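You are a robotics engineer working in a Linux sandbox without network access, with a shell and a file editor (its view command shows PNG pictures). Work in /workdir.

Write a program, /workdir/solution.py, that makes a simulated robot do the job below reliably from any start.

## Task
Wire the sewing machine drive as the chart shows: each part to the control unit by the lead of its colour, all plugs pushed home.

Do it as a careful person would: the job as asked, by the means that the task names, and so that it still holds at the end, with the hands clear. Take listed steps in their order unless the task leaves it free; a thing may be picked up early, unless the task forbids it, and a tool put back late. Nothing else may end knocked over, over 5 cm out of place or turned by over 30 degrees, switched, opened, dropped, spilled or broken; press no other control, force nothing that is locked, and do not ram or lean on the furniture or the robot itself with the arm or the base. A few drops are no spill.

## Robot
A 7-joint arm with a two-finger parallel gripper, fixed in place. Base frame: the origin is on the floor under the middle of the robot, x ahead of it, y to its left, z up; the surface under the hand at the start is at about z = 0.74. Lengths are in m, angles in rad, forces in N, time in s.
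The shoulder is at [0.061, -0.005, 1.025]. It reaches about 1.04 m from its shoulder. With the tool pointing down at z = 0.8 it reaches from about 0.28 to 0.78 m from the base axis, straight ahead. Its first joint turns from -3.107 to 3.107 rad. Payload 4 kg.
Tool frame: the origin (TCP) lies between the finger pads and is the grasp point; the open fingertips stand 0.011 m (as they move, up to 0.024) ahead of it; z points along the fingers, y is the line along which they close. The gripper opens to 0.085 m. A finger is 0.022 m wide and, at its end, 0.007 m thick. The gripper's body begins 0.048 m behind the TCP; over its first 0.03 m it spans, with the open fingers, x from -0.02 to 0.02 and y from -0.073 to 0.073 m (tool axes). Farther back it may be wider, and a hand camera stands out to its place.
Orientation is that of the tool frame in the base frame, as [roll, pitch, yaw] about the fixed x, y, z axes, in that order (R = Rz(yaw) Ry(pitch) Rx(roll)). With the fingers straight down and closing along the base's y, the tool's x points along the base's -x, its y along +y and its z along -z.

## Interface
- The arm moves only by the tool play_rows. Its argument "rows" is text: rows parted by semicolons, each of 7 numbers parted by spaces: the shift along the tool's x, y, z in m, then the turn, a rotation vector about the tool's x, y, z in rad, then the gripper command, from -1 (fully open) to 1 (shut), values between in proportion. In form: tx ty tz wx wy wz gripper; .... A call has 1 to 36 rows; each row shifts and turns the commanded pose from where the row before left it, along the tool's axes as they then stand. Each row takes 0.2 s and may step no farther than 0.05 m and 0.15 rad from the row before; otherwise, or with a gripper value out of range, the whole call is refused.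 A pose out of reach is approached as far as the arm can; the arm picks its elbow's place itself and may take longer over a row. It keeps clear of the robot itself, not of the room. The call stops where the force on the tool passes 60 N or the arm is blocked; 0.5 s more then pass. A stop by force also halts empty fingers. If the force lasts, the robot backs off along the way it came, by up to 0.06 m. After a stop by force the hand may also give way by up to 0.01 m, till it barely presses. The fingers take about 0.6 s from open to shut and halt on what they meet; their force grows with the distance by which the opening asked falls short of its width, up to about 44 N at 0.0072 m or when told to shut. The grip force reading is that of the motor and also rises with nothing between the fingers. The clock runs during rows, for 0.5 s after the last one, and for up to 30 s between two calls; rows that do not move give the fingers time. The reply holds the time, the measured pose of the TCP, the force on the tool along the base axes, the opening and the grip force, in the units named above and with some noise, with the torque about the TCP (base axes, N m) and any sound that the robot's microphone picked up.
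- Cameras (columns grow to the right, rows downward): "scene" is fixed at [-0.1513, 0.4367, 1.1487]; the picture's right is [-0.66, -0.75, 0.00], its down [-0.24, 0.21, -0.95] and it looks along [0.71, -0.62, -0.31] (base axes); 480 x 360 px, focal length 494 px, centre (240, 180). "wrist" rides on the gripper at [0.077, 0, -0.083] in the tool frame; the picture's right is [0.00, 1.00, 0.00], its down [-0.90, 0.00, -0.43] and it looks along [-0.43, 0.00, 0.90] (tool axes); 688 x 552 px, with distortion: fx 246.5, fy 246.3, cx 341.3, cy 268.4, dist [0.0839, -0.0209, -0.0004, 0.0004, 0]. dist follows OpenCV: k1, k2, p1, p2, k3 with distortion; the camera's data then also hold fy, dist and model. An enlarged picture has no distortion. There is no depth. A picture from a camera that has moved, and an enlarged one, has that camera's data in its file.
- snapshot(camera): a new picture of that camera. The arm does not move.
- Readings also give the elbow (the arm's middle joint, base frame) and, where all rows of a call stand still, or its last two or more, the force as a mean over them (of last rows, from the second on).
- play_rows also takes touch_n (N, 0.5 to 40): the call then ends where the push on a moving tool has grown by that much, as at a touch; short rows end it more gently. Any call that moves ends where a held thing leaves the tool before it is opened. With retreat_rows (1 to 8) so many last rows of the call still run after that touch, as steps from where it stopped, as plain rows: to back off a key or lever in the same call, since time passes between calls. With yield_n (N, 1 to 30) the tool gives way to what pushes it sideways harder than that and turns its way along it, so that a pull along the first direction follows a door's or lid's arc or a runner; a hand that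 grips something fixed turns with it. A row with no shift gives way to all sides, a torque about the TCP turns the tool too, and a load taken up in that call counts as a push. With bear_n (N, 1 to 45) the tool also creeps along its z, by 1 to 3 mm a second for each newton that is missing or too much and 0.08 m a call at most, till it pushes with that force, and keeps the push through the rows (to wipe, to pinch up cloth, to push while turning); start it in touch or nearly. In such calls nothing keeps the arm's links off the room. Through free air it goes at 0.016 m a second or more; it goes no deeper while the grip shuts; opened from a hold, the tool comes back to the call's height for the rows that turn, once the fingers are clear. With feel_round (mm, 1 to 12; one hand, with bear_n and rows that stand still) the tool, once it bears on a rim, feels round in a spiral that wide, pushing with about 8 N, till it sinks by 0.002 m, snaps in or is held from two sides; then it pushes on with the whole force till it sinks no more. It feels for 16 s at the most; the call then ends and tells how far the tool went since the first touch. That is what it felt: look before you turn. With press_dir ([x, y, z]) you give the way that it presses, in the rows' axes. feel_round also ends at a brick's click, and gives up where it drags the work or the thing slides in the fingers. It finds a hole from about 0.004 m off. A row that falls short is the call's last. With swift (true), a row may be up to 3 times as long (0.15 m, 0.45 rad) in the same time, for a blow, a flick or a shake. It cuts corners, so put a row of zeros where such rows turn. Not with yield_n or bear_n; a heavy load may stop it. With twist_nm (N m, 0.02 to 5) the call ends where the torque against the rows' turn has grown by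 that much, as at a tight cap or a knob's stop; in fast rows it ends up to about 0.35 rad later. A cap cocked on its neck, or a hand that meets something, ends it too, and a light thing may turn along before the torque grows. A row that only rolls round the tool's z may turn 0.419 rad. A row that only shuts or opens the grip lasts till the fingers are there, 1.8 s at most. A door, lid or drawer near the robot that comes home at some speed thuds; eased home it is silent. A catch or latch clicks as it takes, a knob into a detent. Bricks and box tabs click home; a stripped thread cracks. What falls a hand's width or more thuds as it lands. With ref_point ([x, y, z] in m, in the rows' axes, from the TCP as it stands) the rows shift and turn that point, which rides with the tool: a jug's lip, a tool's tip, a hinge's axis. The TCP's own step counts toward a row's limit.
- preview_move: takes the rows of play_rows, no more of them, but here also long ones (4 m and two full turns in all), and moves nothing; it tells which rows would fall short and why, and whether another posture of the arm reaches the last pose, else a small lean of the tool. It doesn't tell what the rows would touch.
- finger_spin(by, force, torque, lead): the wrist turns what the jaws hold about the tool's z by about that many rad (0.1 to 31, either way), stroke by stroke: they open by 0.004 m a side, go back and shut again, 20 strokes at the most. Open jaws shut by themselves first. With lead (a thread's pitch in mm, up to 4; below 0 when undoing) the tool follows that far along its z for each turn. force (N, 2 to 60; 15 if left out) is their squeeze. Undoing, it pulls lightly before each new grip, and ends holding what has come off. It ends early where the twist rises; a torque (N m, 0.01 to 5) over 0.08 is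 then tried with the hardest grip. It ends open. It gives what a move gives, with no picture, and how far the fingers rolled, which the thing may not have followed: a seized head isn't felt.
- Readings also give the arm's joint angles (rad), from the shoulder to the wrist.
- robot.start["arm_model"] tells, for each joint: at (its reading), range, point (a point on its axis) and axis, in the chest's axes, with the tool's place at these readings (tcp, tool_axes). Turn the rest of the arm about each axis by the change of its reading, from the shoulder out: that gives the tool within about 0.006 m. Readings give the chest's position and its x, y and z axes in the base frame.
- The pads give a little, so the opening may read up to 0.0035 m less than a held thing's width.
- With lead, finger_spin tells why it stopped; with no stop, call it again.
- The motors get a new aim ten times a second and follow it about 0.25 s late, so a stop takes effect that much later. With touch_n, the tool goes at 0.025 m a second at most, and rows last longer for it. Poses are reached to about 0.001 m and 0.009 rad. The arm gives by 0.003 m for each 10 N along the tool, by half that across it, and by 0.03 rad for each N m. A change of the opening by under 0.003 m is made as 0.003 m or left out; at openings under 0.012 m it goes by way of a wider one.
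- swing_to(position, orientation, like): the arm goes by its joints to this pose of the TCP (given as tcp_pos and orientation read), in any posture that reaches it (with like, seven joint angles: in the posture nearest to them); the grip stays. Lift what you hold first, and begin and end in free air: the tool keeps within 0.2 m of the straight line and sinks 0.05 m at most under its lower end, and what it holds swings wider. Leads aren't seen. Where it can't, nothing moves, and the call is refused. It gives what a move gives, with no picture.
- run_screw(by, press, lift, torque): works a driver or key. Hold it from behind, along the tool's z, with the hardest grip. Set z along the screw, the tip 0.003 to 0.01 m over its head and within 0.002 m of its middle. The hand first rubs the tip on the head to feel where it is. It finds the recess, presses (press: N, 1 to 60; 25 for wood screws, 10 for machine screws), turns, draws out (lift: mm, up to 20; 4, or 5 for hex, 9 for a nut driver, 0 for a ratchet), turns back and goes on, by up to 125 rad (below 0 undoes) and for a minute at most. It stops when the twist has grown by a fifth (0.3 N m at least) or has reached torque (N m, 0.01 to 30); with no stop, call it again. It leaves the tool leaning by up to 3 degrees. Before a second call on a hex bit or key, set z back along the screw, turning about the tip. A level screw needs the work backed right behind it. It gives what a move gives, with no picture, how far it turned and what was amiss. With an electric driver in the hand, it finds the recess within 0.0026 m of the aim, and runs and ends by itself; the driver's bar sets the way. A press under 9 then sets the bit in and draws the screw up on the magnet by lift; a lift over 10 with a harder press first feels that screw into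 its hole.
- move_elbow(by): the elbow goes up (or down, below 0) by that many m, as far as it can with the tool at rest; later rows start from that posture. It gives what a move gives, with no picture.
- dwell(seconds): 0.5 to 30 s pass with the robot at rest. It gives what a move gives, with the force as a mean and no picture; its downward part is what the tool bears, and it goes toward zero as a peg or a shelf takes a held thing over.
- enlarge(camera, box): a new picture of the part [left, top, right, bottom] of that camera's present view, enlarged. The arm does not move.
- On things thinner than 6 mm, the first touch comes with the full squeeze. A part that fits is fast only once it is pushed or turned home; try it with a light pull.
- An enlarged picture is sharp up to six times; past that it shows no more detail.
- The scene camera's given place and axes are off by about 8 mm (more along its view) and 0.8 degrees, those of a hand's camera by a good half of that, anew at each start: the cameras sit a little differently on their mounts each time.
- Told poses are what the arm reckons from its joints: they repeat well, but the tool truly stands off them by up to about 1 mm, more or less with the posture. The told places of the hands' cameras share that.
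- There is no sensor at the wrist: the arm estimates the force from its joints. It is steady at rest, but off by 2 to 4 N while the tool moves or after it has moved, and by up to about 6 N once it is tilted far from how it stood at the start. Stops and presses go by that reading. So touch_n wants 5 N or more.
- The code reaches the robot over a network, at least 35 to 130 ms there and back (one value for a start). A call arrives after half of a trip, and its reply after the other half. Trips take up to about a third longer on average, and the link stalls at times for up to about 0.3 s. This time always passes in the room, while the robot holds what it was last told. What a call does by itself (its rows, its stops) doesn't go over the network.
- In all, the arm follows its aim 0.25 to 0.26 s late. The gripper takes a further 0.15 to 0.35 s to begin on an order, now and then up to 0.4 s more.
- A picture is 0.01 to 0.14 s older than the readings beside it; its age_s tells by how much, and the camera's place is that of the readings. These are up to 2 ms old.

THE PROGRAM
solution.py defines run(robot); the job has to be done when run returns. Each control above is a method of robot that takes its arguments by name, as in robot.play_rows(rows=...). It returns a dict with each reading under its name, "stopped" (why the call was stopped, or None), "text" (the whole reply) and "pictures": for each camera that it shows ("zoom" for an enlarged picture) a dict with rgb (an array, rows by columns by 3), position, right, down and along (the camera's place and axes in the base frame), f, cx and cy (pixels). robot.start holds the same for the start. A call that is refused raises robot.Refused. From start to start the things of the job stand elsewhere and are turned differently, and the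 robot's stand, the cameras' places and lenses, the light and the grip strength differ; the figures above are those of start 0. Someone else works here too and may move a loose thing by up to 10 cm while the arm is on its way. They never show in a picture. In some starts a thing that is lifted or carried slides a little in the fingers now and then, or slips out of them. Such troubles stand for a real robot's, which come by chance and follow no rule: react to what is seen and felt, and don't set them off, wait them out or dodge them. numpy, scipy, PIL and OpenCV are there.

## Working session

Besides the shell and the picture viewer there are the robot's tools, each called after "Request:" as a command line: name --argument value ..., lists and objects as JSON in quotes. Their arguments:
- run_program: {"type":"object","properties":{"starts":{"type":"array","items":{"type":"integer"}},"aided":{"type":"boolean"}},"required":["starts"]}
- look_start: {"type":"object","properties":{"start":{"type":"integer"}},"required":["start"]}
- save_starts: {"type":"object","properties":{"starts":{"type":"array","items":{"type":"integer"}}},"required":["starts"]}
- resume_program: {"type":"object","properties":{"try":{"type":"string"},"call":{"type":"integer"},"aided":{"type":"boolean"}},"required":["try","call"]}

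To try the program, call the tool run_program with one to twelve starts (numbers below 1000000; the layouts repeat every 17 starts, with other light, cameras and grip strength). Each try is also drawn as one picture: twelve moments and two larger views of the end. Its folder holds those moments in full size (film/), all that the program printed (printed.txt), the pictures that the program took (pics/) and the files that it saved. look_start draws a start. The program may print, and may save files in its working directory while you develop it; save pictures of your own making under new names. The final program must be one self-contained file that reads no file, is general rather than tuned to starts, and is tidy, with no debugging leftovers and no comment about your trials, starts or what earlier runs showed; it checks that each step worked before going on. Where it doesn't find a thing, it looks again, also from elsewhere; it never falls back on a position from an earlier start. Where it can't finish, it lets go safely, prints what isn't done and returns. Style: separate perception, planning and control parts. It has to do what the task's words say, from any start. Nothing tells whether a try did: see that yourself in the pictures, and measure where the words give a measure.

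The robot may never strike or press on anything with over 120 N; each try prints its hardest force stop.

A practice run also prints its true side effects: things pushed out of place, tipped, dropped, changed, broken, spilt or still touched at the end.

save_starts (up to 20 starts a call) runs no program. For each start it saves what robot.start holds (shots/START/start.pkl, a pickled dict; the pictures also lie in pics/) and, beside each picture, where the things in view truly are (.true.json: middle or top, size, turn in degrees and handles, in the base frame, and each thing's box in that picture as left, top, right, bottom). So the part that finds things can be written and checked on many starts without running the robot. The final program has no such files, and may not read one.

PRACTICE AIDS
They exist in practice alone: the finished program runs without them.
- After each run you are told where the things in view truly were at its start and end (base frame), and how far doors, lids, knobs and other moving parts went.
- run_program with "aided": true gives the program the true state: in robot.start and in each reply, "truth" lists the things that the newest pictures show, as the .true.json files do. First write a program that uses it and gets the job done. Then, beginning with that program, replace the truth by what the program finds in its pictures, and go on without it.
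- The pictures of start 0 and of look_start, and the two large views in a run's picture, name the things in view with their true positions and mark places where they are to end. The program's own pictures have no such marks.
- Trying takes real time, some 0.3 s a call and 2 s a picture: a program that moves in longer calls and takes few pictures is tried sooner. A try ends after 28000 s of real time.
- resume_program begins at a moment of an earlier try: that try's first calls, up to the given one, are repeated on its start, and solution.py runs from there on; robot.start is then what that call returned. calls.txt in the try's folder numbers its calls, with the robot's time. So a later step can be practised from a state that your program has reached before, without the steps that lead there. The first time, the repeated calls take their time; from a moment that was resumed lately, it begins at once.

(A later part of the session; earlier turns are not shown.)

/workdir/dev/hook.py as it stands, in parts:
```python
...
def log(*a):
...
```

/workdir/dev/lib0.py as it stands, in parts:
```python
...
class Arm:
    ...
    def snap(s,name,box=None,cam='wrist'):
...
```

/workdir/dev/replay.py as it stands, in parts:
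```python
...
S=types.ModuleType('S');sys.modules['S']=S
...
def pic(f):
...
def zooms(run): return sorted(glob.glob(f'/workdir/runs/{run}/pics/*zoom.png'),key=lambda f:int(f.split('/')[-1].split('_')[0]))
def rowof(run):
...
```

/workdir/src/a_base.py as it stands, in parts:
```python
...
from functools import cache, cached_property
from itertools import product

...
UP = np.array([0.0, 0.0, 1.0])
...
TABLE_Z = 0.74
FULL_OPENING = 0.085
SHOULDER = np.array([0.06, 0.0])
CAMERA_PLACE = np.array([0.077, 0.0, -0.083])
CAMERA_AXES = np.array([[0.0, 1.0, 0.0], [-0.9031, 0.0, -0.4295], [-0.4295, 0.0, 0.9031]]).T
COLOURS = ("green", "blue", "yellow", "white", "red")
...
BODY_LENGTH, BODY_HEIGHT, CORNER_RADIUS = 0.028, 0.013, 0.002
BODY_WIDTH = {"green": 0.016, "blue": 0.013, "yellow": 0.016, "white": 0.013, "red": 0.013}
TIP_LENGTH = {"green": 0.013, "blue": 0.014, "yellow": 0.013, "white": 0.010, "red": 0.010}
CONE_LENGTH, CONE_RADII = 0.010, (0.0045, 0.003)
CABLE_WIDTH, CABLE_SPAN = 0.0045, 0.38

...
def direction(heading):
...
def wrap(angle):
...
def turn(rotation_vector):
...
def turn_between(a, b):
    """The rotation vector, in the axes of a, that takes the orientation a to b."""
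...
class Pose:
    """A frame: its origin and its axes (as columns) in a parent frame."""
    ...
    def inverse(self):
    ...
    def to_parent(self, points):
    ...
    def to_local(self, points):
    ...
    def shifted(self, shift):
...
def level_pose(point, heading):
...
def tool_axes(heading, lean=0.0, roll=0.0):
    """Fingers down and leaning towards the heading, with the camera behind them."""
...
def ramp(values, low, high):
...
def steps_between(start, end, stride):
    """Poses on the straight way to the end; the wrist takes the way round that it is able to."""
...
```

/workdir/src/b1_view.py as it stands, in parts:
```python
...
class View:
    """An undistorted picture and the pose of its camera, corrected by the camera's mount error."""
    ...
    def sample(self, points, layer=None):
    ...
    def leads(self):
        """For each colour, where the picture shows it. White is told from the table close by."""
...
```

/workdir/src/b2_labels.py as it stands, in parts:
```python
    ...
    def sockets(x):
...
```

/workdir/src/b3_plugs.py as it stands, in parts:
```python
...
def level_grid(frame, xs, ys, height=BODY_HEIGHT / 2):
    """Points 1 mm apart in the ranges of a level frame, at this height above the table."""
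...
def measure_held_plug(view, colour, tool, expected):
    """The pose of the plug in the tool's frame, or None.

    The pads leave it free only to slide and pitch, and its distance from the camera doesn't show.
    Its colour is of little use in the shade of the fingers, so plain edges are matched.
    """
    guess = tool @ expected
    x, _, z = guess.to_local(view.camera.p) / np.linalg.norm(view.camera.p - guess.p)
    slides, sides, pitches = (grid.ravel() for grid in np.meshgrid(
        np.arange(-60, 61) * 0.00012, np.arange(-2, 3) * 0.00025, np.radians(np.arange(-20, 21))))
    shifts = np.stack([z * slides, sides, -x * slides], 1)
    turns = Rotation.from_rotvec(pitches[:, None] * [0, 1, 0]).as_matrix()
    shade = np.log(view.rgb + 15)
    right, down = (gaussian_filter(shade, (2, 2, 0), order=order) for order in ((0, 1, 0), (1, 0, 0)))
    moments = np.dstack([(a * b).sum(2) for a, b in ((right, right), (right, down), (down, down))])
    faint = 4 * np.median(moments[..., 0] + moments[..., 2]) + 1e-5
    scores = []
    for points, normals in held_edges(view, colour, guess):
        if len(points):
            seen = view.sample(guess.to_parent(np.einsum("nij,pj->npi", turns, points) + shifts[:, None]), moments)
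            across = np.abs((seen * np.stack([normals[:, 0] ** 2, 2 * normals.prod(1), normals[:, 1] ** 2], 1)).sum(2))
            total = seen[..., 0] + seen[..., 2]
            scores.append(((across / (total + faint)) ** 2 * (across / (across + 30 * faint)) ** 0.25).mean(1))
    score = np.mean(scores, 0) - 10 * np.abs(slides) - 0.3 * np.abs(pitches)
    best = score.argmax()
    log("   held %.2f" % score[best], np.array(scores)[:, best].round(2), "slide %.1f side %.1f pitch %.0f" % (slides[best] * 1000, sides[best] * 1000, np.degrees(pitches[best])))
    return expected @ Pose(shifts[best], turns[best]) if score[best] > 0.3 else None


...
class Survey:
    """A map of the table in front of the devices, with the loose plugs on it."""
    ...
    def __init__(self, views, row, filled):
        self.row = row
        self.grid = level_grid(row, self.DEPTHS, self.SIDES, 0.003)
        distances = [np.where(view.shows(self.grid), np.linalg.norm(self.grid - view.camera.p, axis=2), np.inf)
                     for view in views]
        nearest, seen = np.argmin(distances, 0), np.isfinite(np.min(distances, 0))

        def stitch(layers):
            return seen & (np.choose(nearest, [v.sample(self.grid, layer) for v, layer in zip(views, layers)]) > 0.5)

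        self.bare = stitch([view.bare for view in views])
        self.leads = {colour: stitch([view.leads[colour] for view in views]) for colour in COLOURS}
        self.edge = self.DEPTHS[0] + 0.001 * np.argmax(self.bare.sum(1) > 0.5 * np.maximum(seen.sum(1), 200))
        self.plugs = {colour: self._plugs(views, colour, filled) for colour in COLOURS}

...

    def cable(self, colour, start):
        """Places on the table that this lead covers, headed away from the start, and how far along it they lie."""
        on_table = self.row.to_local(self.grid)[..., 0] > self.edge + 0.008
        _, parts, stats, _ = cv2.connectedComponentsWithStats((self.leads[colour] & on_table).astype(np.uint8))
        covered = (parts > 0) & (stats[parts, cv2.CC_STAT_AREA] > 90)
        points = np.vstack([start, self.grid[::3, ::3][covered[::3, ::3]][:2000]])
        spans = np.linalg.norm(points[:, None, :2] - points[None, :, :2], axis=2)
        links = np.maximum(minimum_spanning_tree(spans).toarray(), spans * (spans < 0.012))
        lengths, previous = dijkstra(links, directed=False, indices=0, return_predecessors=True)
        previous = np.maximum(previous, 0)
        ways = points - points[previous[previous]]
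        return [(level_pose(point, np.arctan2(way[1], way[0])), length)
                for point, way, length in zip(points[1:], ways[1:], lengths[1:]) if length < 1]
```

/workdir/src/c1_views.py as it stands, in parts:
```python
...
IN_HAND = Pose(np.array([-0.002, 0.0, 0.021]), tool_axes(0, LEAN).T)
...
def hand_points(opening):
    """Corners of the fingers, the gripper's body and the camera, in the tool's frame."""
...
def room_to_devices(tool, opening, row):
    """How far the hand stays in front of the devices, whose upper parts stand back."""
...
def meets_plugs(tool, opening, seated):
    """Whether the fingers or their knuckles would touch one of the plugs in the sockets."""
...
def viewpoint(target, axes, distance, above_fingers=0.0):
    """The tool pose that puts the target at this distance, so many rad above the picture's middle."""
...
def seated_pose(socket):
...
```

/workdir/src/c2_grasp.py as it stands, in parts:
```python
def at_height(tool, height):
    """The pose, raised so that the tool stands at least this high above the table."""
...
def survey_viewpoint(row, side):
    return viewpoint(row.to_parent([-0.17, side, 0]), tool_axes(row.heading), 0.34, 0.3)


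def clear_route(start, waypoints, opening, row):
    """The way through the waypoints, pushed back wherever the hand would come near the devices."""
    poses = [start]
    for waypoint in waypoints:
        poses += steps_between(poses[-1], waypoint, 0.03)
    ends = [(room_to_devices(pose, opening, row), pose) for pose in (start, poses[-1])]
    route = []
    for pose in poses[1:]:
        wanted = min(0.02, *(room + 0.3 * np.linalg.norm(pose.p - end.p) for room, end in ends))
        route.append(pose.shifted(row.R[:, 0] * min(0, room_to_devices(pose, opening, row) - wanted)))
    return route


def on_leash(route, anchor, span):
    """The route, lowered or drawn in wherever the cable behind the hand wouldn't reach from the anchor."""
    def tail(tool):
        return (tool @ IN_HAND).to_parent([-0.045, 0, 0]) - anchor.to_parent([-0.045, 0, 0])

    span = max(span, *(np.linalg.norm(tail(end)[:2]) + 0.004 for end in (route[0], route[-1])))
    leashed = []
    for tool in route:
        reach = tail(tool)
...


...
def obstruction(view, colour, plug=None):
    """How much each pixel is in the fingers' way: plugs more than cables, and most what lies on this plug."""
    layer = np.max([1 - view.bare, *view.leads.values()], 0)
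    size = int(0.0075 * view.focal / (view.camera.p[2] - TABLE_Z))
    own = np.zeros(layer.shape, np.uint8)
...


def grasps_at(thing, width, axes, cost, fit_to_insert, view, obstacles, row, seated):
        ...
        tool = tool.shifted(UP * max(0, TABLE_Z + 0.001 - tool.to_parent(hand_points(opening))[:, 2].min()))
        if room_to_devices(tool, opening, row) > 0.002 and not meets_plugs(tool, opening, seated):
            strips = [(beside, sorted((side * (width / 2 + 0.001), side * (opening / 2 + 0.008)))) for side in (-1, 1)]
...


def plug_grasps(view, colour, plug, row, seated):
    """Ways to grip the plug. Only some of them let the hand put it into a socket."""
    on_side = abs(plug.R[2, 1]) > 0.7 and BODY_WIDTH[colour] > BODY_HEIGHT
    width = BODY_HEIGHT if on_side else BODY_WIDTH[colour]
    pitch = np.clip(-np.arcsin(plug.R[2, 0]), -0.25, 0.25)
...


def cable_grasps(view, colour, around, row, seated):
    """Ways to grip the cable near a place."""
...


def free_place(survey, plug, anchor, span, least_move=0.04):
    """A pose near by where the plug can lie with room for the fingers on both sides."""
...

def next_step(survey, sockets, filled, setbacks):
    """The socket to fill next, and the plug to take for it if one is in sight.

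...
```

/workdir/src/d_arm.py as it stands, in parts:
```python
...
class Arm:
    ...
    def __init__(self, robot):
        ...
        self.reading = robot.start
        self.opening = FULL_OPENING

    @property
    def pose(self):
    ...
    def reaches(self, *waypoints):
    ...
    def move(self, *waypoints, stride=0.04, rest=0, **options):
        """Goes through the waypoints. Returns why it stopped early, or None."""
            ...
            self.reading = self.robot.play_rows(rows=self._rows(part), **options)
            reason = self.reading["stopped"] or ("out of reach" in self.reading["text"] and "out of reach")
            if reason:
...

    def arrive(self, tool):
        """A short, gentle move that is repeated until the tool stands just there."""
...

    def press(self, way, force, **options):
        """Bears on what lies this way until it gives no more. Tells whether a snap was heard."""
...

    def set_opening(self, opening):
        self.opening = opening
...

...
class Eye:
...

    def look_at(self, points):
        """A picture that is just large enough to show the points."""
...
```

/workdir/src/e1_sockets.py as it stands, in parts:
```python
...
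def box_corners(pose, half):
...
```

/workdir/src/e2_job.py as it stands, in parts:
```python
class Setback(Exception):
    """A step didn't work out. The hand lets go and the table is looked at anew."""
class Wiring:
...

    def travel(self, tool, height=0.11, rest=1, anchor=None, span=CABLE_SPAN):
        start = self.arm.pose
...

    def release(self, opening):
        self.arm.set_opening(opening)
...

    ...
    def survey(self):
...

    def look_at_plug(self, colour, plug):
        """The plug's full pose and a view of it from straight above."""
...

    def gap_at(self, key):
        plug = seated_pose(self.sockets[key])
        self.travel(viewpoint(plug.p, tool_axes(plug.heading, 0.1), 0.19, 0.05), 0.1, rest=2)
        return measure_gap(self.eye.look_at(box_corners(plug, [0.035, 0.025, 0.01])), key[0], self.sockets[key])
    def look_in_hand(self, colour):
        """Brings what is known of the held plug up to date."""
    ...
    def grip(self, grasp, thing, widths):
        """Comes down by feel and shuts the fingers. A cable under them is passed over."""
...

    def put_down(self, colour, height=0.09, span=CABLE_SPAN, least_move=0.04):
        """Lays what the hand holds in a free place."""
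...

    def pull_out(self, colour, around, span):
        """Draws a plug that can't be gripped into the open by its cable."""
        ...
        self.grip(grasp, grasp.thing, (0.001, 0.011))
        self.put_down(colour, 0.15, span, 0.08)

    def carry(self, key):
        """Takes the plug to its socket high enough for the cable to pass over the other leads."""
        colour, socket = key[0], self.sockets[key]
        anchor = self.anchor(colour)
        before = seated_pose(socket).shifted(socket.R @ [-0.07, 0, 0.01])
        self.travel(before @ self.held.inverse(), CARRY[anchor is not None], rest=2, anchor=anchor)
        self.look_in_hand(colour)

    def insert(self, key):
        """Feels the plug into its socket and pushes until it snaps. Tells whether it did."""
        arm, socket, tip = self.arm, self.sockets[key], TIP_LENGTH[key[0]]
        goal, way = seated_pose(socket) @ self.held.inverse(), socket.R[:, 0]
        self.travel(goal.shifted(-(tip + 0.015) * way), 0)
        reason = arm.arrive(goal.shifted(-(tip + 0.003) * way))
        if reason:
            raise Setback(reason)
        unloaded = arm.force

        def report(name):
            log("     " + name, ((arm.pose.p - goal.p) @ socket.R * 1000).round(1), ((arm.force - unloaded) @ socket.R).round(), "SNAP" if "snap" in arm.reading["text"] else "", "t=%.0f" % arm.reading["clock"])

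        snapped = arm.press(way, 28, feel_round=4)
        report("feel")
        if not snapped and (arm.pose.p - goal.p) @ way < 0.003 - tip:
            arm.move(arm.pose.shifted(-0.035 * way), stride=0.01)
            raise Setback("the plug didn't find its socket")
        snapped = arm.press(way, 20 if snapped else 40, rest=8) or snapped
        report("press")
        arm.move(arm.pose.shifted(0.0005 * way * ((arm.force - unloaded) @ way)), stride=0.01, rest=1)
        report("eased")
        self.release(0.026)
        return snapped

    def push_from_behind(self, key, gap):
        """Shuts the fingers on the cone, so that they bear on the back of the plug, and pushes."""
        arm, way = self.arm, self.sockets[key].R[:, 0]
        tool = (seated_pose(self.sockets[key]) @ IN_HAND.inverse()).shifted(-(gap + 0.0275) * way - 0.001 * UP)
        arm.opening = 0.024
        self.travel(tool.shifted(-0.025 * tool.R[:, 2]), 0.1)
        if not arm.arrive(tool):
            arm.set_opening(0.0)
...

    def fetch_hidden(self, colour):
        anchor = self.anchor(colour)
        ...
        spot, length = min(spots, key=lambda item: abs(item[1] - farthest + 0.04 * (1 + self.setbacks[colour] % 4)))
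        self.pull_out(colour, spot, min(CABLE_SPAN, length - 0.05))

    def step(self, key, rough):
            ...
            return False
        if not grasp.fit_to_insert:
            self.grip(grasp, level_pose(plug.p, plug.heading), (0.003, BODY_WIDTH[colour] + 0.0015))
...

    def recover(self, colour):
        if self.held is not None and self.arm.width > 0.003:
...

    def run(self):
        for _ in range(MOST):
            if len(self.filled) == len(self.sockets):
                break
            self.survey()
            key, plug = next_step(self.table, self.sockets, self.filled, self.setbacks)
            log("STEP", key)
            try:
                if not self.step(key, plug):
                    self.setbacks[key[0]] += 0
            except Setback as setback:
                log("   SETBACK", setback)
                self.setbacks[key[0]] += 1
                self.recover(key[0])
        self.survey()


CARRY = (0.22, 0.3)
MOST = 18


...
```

View /workdir/dev/m1.png

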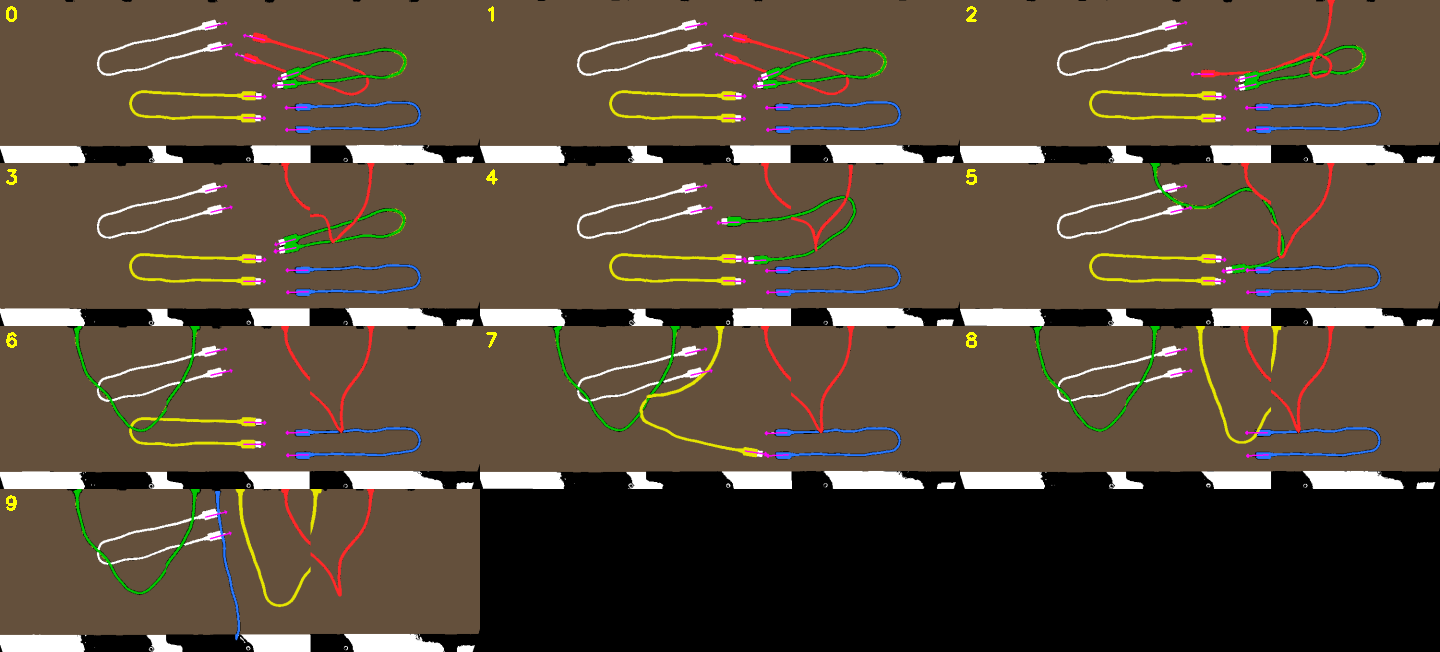

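View /workdir/dev/m2.png

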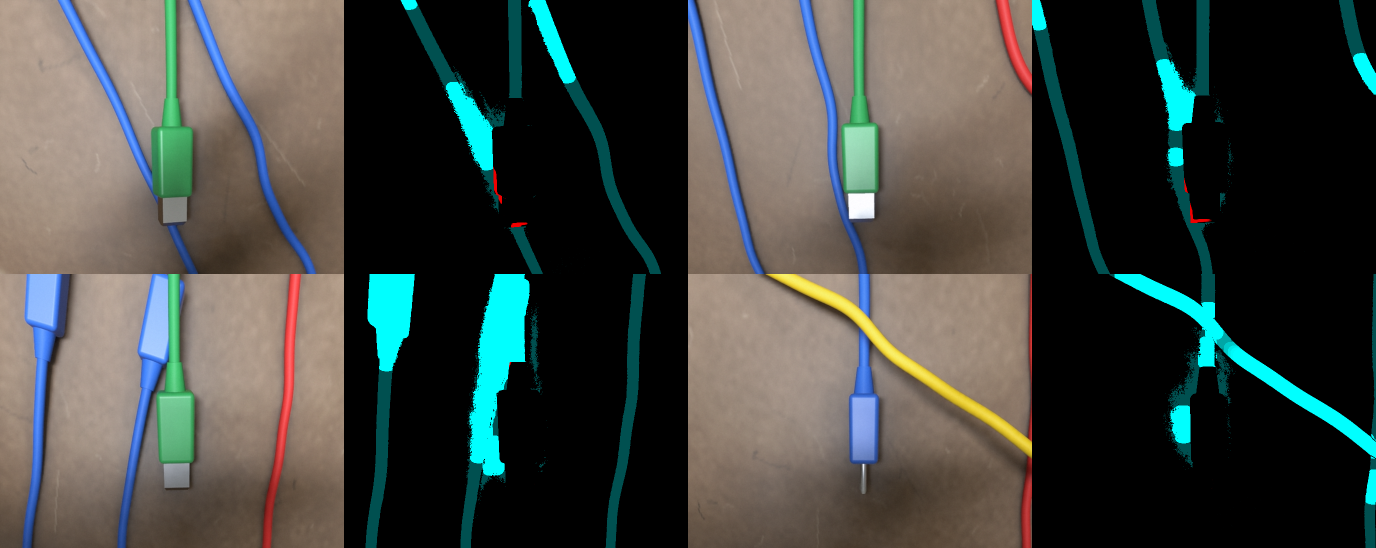

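```bash
cd /workdir && grep -E "feel|press|eased|behind|gap|RESULT|blocked" runs/019_start4/log.txt | sed 's/  */ /g' | cut -c1-110 | sed -n '6,48p'; python - <<'E'
import pickle,numpy as np
s=pickle.load(open('/workdir/shots/4/start.pkl','rb'))
m=s['arm_model']
P=np.array(m['point']);A=np.array(m['axis']);T=np.array(m['tcp']);R=np.array(m['tool_axes'])
np.set_printoptions(precision=4,suppress=True)
def near(i,j):
    t=np.linalg.lstsq(np.array([A[i],-A[j]]).T,P[j]-P[i],rcond=None)[0]; return P[i]+t[0]*A[i],P[j]+t[1]*A[j]
for i in range(6): print(i,*near(i,i+1))
sh=near(0,1)[0];el=near(2,3)[0];wr=near(5,6)[0]
print(np.linalg.norm(el-sh),np.linalg.norm(wr-el),R@(wr-T),m['at'],np.linalg.norm(wr-sh))
E
```

```text
 feel [ 0.7 -1. 3. ] [-14. -0. 2.] t=169
 press [ 2.9 -0.8 2.6] [-28. 4. 8.] t=171
 eased [ 2.4 -1.1 2.1] [-31. 2. 8.] t=172
 gap 0 0.7 [-2.9 -0.5 0.2]
 stop: stopped in row 13: the arm was blocked; the commanded pose is now the measured one 
 behind 0.0075 [ 5. -1.3 -3.6] [-30. 8. 7.] True
 gap 0 0.64 [-0.9 -0.3 0. ]
 RESULT ('red', 'unit') False 0.9
 feel [ 0.6 -0.1 0.7] [-10. 0. 2.] t=271
 press [ 4.5 0.1 -0.9] [-29. 2. 8.] SNAP t=273
 eased [ 3.9 -0. -1.3] [-13. -1. 4.] t=274
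 gap 0 0.76 [-1.1 0.3 0.4]
 RESULT ('green', 'unit') True 1.1
 feel [0.8 0.4 1. ] [-9. -1. 1.] t=322
 press [ 4.6 0.7 -0.3] [-31. -7. 9.] SNAP t=324
 eased [ 3.9 0.4 -1. ] [-12. -3. 3.] t=325
 gap 0 0.63 [-0.7 0.5 0.2]
 RESULT ('green', 'part') True 0.7
 feel [-1.1 -0. 1.9] [-14. 1. 2.] t=371
 press [ 6.4 -0.2 -0.1] [-28. 3. 8.] SNAP t=374
 eased [ 5.7 -0.2 -0.6] [-20. -0. 6.] t=375
 gap 0 0.63 [-1.2 -0.2 0.3]
 RESULT ('yellow', 'unit') True 1.2
 feel [-1.6 0.1 1.8] [-12. -1. -0.] t=421
 press [ 0.7 -0.5 1.6] [-26. 4. 7.] t=424
 eased [ 5.1 -0.6 -0.2] [-28. 3. 6.] SNAP t=425
 gap 0 0.63 [-0.6 0.1 0.4]
 stop: stopped in row 13: the arm was blocked; the commanded pose is now the measured one 
 behind 0.0081 [ 4.5 -0.8 -0.9] [-25. 3. 11.] False
 gap 0 0.57 [-1.7 0.9 0.4]
 RESULT ('yellow', 'part') False 1.7
 feel [1.9 0. 0.2] [-8. 0. 4.] SNAP t=483
 press [2.6 0.1 0.1] [-17. 2. 8.] t=486
 eased [ 2.2 0.1 -0.1] [-3. 0. 3.] t=487
 gap 0 0.64 [-0.2 0.1 0.1]
 RESULT ('blue', 'unit') True 0.2
 feel [-1.1 -0.9 3.6] [-15. -1. 2.] t=530
 press [-1. -1. 3.6] [-11. 3. 3.] t=531
 eased [-1.1 -1. 3.5] [-2. 1. 1.] t=532
0 [0.06 0.   0.  ] [ 0.06 -0.    0.  ]
1 [ 0.0551 -0.0107  0.    ] [ 0.0551 -0.0107  0.    ]
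2 [ 0.2431 -0.0967  0.3665] [ 0.2431 -0.0967  0.3665]
3 [ 0.2365 -0.0875  0.3721] [ 0.2365 -0.0875  0.3721]
4 [0.4748 0.112  0.3249] [0.4748 0.112  0.3249]
5 [0.4746 0.1123 0.3249] [0.4746 0.1123 0.3249]
0.420974036546213 0.31466114550397717 [-0.     -0.     -0.3095] [-0.42918, 0.51365, -1.10898, 1.49226, 0.46129, 1.42017, 2.44538] 0.5385774973885663
```

```bash
cd /workdir && python - <<'E'
import re
def sub(f,a,b,n=1):
    s=open(f).read(); assert a in s,(f,a); open(f,'w').write(s.replace(a,b,n))
def between(f,a,b,new):
    s=open(f).read(); i=s.index(a); j=s.index(b,i) if b else len(s); open(f,'w').write(s[:i]+new+s[j:])
sub('src/a_base.py',"SHOULDER = np.array([0.06, 0.0])\n","SHOULDER, SHOULDER_Z = np.array([0.06, 0.0]), 1.025\nHAND_LENGTH, WRIST_REACH = 0.31, (0.245, 0.725)\n")
sub('src/a_base.py',"CABLE_WIDTH, CABLE_SPAN = 0.0045, 0.38","CABLE_WIDTH, CABLE_LENGTH, CABLE_SPAN = 0.0045, 0.47, 0.38")
sub('src/a_base.py',"import product","import combinations, permutations, product")
sub('src/b3_plugs.py','''    def cable(self''','''    def lying_over(self, colour):
        """The colours of the leads that cross on top of this one."""
        disc = cv2.getStructuringElement(cv2.MORPH_ELLIPSE, (11, 11))
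        bridged = cv2.morphologyEx(self.leads[colour].astype(np.uint8), cv2.MORPH_CLOSE, disc) > self.leads[colour]
        return {other for other in COLOURS if other != colour and (bridged & self.leads[other] & self.on_table).sum() > 6}

    def cable(self''')
sub('src/b3_plugs.py','''        on_table = self.row.to_local(self.grid)[..., 0] > self.edge + 0.008
''','')
sub('src/b3_plugs.py','self.leads[colour] & on_table','self.leads[colour] & self.on_table')
sub('src/b3_plugs.py','''        self.plugs = {''','''        self.on_table = row.to_local(self.grid)[..., 0] > self.edge + 0.008
        self.plugs = {''')

between('src/c2_grasp.py','def clear_route(','def on_leash(','''def out_of_reach(tool, margin=0.0):
    """The level shift that would bring the wrist within the arm's reach."""
    wrist = tool.to_parent([0, 0, -HAND_LENGTH])
    outward = wrist[:2] - SHOULDER
    nearest, farthest = np.sqrt(np.maximum(np.add(WRIST_REACH, [margin, -margin]) ** 2 - (wrist[2] - SHOULDER_Z) ** 2, 0))
    radius = np.linalg.norm(outward)
    return np.append(outward * (np.clip(radius, nearest, farthest) / radius - 1), 0)


def kept_clear(tool, opening, row, margin):
    """The pose, drawn within the arm's reach and back from the devices."""
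    tool = tool.shifted(out_of_reach(tool, margin))
    return tool.shifted(row.R[:, 0] * min(0, room_to_devices(tool, opening, row) - margin))


def clear_route(start, waypoints, opening, row):
    """The way through the waypoints, with a margin to all limits that narrows only at its ends."""
    poses = [start]
    for waypoint in waypoints:
        poses += steps_between(poses[-1], waypoint, 0.03)
    margins = [min(0.02, *(0.3 * np.linalg.norm(pose.p - end.p) for end in (start, poses[-1]))) for pose in poses]
    return [kept_clear(pose, opening, row, margin) for pose, margin in zip(poses[1:-1], margins[1:])] + poses[-1:]


def close_viewpoints(thing, lean, above_fingers, opening, row):
    """Poses to look at a thing on the table from, best first: those with the hand headed like it."""
    across = np.copysign(np.pi / 2, wrap(thing.heading - row.heading))
    choices = []
    for rank, heading in enumerate((thing.heading, row.heading + across, row.heading - across, row.heading)):
        wanted = viewpoint(thing.p, tool_axes(heading, lean), 0.195, above_fingers)
        tool = kept_clear(wanted, opening, row, 0.008)
        choices.append((np.linalg.norm(tool.p - wanted.p) + 0.025 * rank, tool))
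    return [tool for _, tool in sorted(choices, key=lambda choice: choice[0])]


''')
sub('src/c2_grasp.py',"    return viewpoint(row.to_parent([-0.17, side, 0]), tool_axes(row.heading), 0.34, 0.3)","    return kept_clear(viewpoint(row.to_parent([-0.17, side, 0]), tool_axes(row.heading), 0.34, 0.3), 0.03, row, 0.02)")
sub('src/c2_grasp.py',"    layer = np.max([1 - view.bare, *view.leads.values()], 0)\n    size = int(0.0075","    layer = np.max(list(view.leads.values()), 0)\n    size = int(0.009")
sub('src/c2_grasp.py',"        if room_to_devices(tool, opening, row) > 0.002 and not meets_plugs(tool, opening, seated):","        if (room_to_devices(tool, opening, row) > 0.002 and not meets_plugs(tool, opening, seated)\n                and not out_of_reach(tool).any()):")
sub('src/c2_grasp.py',"def cable_grasps(",'''def way_out(view, plug):
    """How far to slide the plug along itself before lifting it, so that no cable rides up on it."""
    layer = np.max(list(view.leads.values()), 0)

    def crossed(along):
        return all(view.sample(level_grid(level_pose(plug.p, plug.heading), along, sides, 0.01), layer).sum() > 8
                   for sides in ((-0.015, -0.011), (0.011, 0.015)))

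    return -0.03 if crossed((0.01, 0.03)) else 0.04 if crossed((-0.045, -0.012)) else 0.0


def cable_grasps(''')
between('src/c2_grasp.py','def next_step(',None,'''def covering(sockets, colour, plugs):
    """How badly this lead, once it is wired, will lie on or between these plugs."""
    first, second = (socket for key, socket in sockets.items() if key[0] == colour)
    ends = np.array([first.to_parent([-0.038, 0, 0]), second.to_parent([-0.038, 0, 0])])
    depth = np.sqrt(CABLE_LENGTH ** 2 - np.sum((ends[1] - ends[0]) ** 2)) / 2.1
    share = np.linspace(0, 1, 60)[:, None]
    loop = (ends[0] + share * (ends[1] - ends[0]) - 4 * depth * share * (1 - share) * first.R[:, 0])[:, :2]
    loop = np.vstack([first.p[:2], loop, second.p[:2]]).astype(np.float32)
    inside = np.array([cv2.pointPolygonTest(loop, plug.p[:2].tolist(), True) for plug in plugs])
    return np.sum(1 - ramp(np.abs(inside), 0.02, 0.06)) + (len(set(inside > 0)) == 2) + 0.1 * np.sum(inside > 0)


def next_lead(survey, sockets, filled, setbacks):
    """The lead to work on: one that is half done, else the first in the order with the least tangling."""
    empty = {colour: sum(key[0] == colour and key not in filled for key in sockets) for colour in COLOURS}
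    waiting = [colour for colour in COLOURS if empty[colour]]
    over = {colour: survey.lying_over(colour) for colour in waiting}
    harm = {(early, late): covering(sockets, early, survey.plugs[late]) + 1.5 * (late in over[early])
            + 6 * (empty[late] < empty[early]) + 1.5 * max(0, setbacks[early] - setbacks[late] - 3)
            for early, late in permutations(waiting, 2)}
    order = min(permutations(waiting), key=lambda order: sum(harm[pair] for pair in combinations(order, 2)))
    log("   order", *order, {c: o for c, o in over.items() if o})
    return order[0]


def next_plug(survey, sockets, empty, tries):
    """Which of a lead's empty sockets to fill next, and the plug to take for it if one is in sight.

    The inner plug goes first, unless the outer one could then be pushed off the table. The plugs
    keep their left and right, and so the cable keeps its own bend.
    """
    row = survey.row
    plugs = sorted(survey.plugs[empty[0][0]], key=lambda plug: -row.to_local(plug.p)[0])
    if not plugs:
        return empty[0], None
    if len(plugs) == 1:
        return min(empty, key=lambda key: np.linalg.norm(sockets[key].p - plugs[0].p)), plugs[0]
    plug = plugs.pop((int(row.to_local(plugs[1].p)[0] < survey.edge + 0.105) + tries // 2) % 2)
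    leftward = -plug.to_local(plugs[0].p)[1]
    return max(empty, key=lambda key: leftward * row.to_local(sockets[key].p)[1]), plug
''')

between('src/d_arm.py','    def press(','    def set_opening(','''    def feel_in(self, way):
        """Bears on what lies this way and feels round for a hole."""
        self.move(self.pose, rest=2, bear_n=25, press_dir=(way @ self.pose.R).tolist(), feel_round=4)

    def push(self, way, unloaded, snaps, most_force, most_travel):
        """Pushes step by step, giving way to side forces, till a little after the next snap. Then eases off."""
        start, asked = self.pose.p, np.zeros(3)
        for _ in range(14):
            snapped = self.snaps > snaps
            load = self.force - unloaded
            side = load - way * (load @ way)
            step = 0.004 * way + 0.0002 * side * (np.linalg.norm(side) > 4)
            asked += step
            if self.move(self.pose.shifted(step), rest=2):
                start, asked = self.pose.p, np.zeros(3)
                break
            log("       push", (self.pose.p - start) @ way * 1000 // 0.1 / 10, round(-(self.force - unloaded) @ way), round(np.linalg.norm(side)), self.snaps - snaps)
            if snapped or -(self.force - unloaded) @ way > most_force or (self.pose.p - start) @ way > most_travel:
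                break
        self.move(self.pose.shifted(self.pose.p - start - asked), stride=0.01, rest=1)

''')
sub('src/d_arm.py',"        self.opening = FULL_OPENING\n","        self.opening = FULL_OPENING\n        self.snaps = 0\n")
sub('src/d_arm.py',"            reason = self.reading[","            self.snaps += \"snap\" in self.reading[\"text\"].partition(\"heard:\")[2].split(\"\\n\")[0]\n            reason = self.reading[")

f='src/e2_job.py'
between(f,'    def travel(','    def release(','''    def travel(self, tool, height=0.11, rest=1, anchor=None, span=CABLE_SPAN, **options):
        start = self.arm.pose
        route = clear_route(start, [at_height(start, height), at_height(tool, height), tool], self.arm.width, self.row)
        if anchor is not None:
            route = on_leash([start, *route], anchor, span)[1:]
        reason = self.arm.move(*route, rest=rest, **options)
        if reason:
            raise Setback(reason)

''')
between(f,'    def look_at(','    def look_at_plug(','''    def look_at(self, thing, lean, above_fingers, half):
        for tool in close_viewpoints(thing, lean, above_fingers, self.arm.width, self.row):
            if self.arm.reaches(at_height(tool, 0.11), tool):
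                self.travel(tool, rest=2)
                return self.eye.look_at(box_corners(thing, half))
        raise Setback("no place to look from")

''')
sub(f,"viewpoint(plug.p, tool_axes(plug.heading, 0.1), 0.19, 0.05), 0.1, rest=2)","kept_clear(viewpoint(plug.p, tool_axes(plug.heading, 0.15), 0.19, 0.05), self.arm.width, self.row, 0.008), 0.1, rest=2)")
between(f,'    def put_down(','    def pull_out(','''    def put_down(self, colour, height=0.09, span=CABLE_SPAN, least_move=0.04, roll=0.0):
        """Lays what the hand holds in a free place, tipped by the roll."""
        anchor = self.anchor(colour)
        place = free_place(self.table, self.arm.pose @ self.held, anchor, span - 0.05, least_move)
        tool = Pose(place.p, place.R @ turn([roll, 0, 0])) @ self.held.inverse()
        tool = tool.shifted(UP * max(0, TABLE_Z + 0.001 - tool.to_parent(hand_points(self.arm.width + 0.008))[:, 2].min()))
        tool = kept_clear(tool, self.arm.width + 0.008, self.row, 0.008)
        log("   put down at", (self.row.to_local(place.p) * 1000).round(), round(np.degrees(wrap(place.heading - self.row.heading))))
        self.travel(tool.shifted(UP * 0.025), height, anchor=anchor, span=span)
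        self.arm.move(tool, stride=0.005, touch_n=6)
        self.release(self.arm.width + 0.008)

''')
sub(f,"def pull_out(self, colour, around, span):","def pull_out(self, colour, around, span, least_move=0.07):")
sub(f,"self.put_down(colour, 0.15, span, 0.08)","self.put_down(colour, 0.05 + least_move, span, least_move)")
sub(f,"min(CABLE_SPAN, length - 0.05))","min(CABLE_SPAN, length), np.clip(CABLE_LENGTH + 0.03 - length, 0.08, 0.22))")
between(f,'    def carry(','    def fetch_hidden(','''    def carry(self, key):
        """Takes the plug to its socket, high enough for the cable to pass over the other leads.

        If the cable runs under a wired lead, it is instead drawn along low, slowly and by feel.
        """
        colour, socket = key[0], self.sockets[key]
        anchor = self.anchor(colour)
        tool = seated_pose(socket).shifted(socket.R @ [-0.07, 0, 0.01]) @ self.held.inverse()
        if any(self.anchor(other) for other in self.table.lying_over(colour)):
            log("   low carry")
            self.travel(tool, 0.12, rest=2, anchor=anchor, touch_n=12)
        else:
            self.travel(tool, 0.2 if anchor is None else 0.3, rest=2, anchor=anchor)
        self.look_in_hand(colour)

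    def insert(self, key):
        """Feels the plug into its socket and pushes until it snaps. Tells whether it did."""
        arm, socket, tip = self.arm, self.sockets[key], TIP_LENGTH[key[0]]
        goal, way = seated_pose(socket) @ self.held.inverse(), socket.R[:, 0]
        self.travel(goal.shifted(-(tip + 0.015) * way), 0)
        reason = arm.arrive(goal.shifted(-(tip + 0.003) * way))
        if reason:
            raise Setback(reason)
        unloaded, snaps = arm.force, arm.snaps

        def report(name):
            log("     " + name, ((arm.pose.p - goal.p) @ socket.R * 1000).round(1), ((arm.force - unloaded) @ socket.R).round(), "SNAP" * (arm.snaps - snaps))

        arm.feel_in(way)
        report("feel")
        if arm.snaps == snaps and (arm.pose.p - goal.p) @ way < 0.004 - tip:
            arm.move(arm.pose.shifted(-0.035 * way), stride=0.01)
            raise Setback("the plug didn't find its socket")
        arm.push(way, unloaded, snaps, 42, (goal.p - arm.pose.p) @ way + 0.007)
        report("pushed")
        self.release(0.026)
        return arm.snaps > snaps

    def push_from_behind(self, key, gap):
        """Shuts the fingers on the cone, so that they bear on the back of the plug, and pushes."""
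        arm, way = self.arm, self.sockets[key].R[:, 0]
        tool = (seated_pose(self.sockets[key]) @ IN_HAND.inverse()).shifted(-(gap + 0.0275) * way - 0.001 * UP)
        snaps = arm.snaps
        arm.opening = 0.024
        self.travel(tool.shifted(-0.025 * tool.R[:, 2]), 0.1)
        if not arm.arrive(tool):
            unloaded = arm.force
            arm.set_opening(0.0)
            arm.push(way, unloaded, snaps, 48, gap + 0.012)
            log("     behind", arm.width, ((arm.pose.p - tool.p) @ self.sockets[key].R * 1000).round(1), ((arm.force - unloaded) @ self.sockets[key].R).round())
        self.release(0.024)
        return arm.snaps > snaps

    # ---- the job

    def secure(self, key, snapped):
        """Makes sure that the plug is home."""
        gap = self.gap_at(key)
        if gap is not None and (gap > 0.0018 or not snapped):
            snapped = self.push_from_behind(key, gap)
            gap = self.gap_at(key)
        log("   RESULT", key, snapped, gap and round(gap * 1000, 1))
        if gap is None:
            raise Setback("the plug isn't in its socket")
        self.filled.add(key)

''')
between(f,'        if not grasp.fit_to_insert:','    def recover(','''        if grasp.fit_to_insert:
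            self.grip(grasp, plug, (BODY_WIDTH[colour] - 0.002, BODY_WIDTH[colour] + 0.0012))
            self.held = Pose(self.held.p * [1, 0, 1], turn([0, turn_between(IN_HAND.R, self.held.R)[1], 0]) @ IN_HAND.R)
        else:
            self.grip(grasp, level_pose(plug.p, plug.heading), (0.003, BODY_WIDTH[colour] + 0.0015))
        slide = way_out(view, plug)
        if slide:
            log("   slide", slide)
            tool = self.arm.pose.shifted(slide * direction(plug.heading) + 0.004 * UP)
            self.arm.move(kept_clear(tool, self.arm.width, self.row, 0.002), stride=0.005, touch_n=8)
        if not grasp.fit_to_insert:
            on_side = lies_on_side(colour, plug)
            self.put_down(colour, roll=0.9 * on_side * np.sign(plug.R[:, 0] @ self.row.R[:, 1]) * -1)
            return False
        self.carry(key)
        self.secure(key, self.insert(key))
        return True

''')
between(f,'    def run(self):','CARRY = ','''    def run(self):
        for _ in range(MOST):
            if len(self.filled) == len(self.sockets):
                break
            self.survey()
            colour = next_lead(self.table, self.sockets, self.filled, self.setbacks)
            empty = [key for key in self.sockets if key[0] == colour and key not in self.filled]
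            key, plug = next_plug(self.table, self.sockets, empty, self.setbacks[colour])
            log("STEP", key)
            try:
                if self.step(key, plug):
                    self.setbacks[colour] = 0
            except Setback as setback:
                log("   SETBACK", setback)
                self.setbacks[key[0]] += 1
                self.recover(key[0])
        self.survey()


''')
sub(f,"CARRY = (0.22, 0.3)\nMOST = 18","MOST = 22")
sub('src/c2_grasp.py','''    on_side = abs(plug.R[2, 1]) > 0.7 and BODY_WIDTH[colour] > BODY_HEIGHT
''','''    on_side = lies_on_side(colour, plug)
''')
sub('src/c2_grasp.py','def plug_grasps(','''def lies_on_side(colour, plug):
    return abs(plug.R[2, 1]) > 0.7 and BODY_WIDTH[colour] > BODY_HEIGHT


def plug_grasps(''')
sub('src/b3_plugs.py',"if score[best] > 0.3 else None","if score[best] > 0.27 else None")
E
python dev/t9.py; cat > dev/t10.py <<'E'
from replay import *
S.log=print
for run in ('019_start0','019_start13','019_start4'):
    Z=zooms(run); m,row,so=rowof(run)
    sv=S.Survey([S.View(pic(Z[j]),m) for j in (22,23,24)],row,{})
    S.next_lead(sv,so,set(),dict.fromkeys(S.COLOURS,0))
    for e in S.COLOURS: print('   ',e,[round(float(S.covering(so,e,sv.plugs[l])),1) for l in S.COLOURS])
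E
python dev/t10.py; ./build.sh dev/hook.py
```

```text
[(95, True), (101, True), (110, True), (111, True), (111, True)]
[(117, True), (125, True), (132, True), (132, True), (136, True)]
[(126, True), (131, True), (145, True), (145, True), (150, True)]
[(0, True), (4, True), (9, True), (10, True), (13, True)]
   order green white blue red yellow {'yellow': {'green'}, 'red': {'yellow', 'white'}}
    green [0.0, 0.0, 0.0, 1.0, 0.0]
    blue [0.0, 0.0, 0.0, 1.9, 0.0]
    yellow [1.7, 3.0, 1.8, 0.0, 1.6]
    white [1.8, 0.0, 0.0, 0.0, 0.6]
    red [1.3, 0.3, 0.0, 0.0, 1.3]
   order green white blue red yellow {'blue': {'green'}, 'yellow': {'green'}}
    green [0.0, 0.0, 0.0, 1.0, 0.0]
    blue [0.0, 0.0, 0.0, 3.1, 0.3]
    yellow [0.7, 1.2, 1.8, 0.0, 3.1]
    white [1.1, 1.5, 0.0, 0.0, 0.6]
    red [1.0, 1.7, 0.0, 0.0, 0.0]
   order green white blue red yellow {'green': {'white'}, 'yellow': {'green'}, 'white': {'green'}}
    green [0.0, 0.0, 0.0, 1.0, 0.0]
    blue [0.0, 0.0, 0.0, 3.1, 0.0]
    yellow [1.6, 1.4, 1.2, 0.0, 1.9]
    white [1.8, 0.3, 0.0, 0.0, 1.0]
    red [2.0, 1.3, 0.0, 0.0, 0.2]
```

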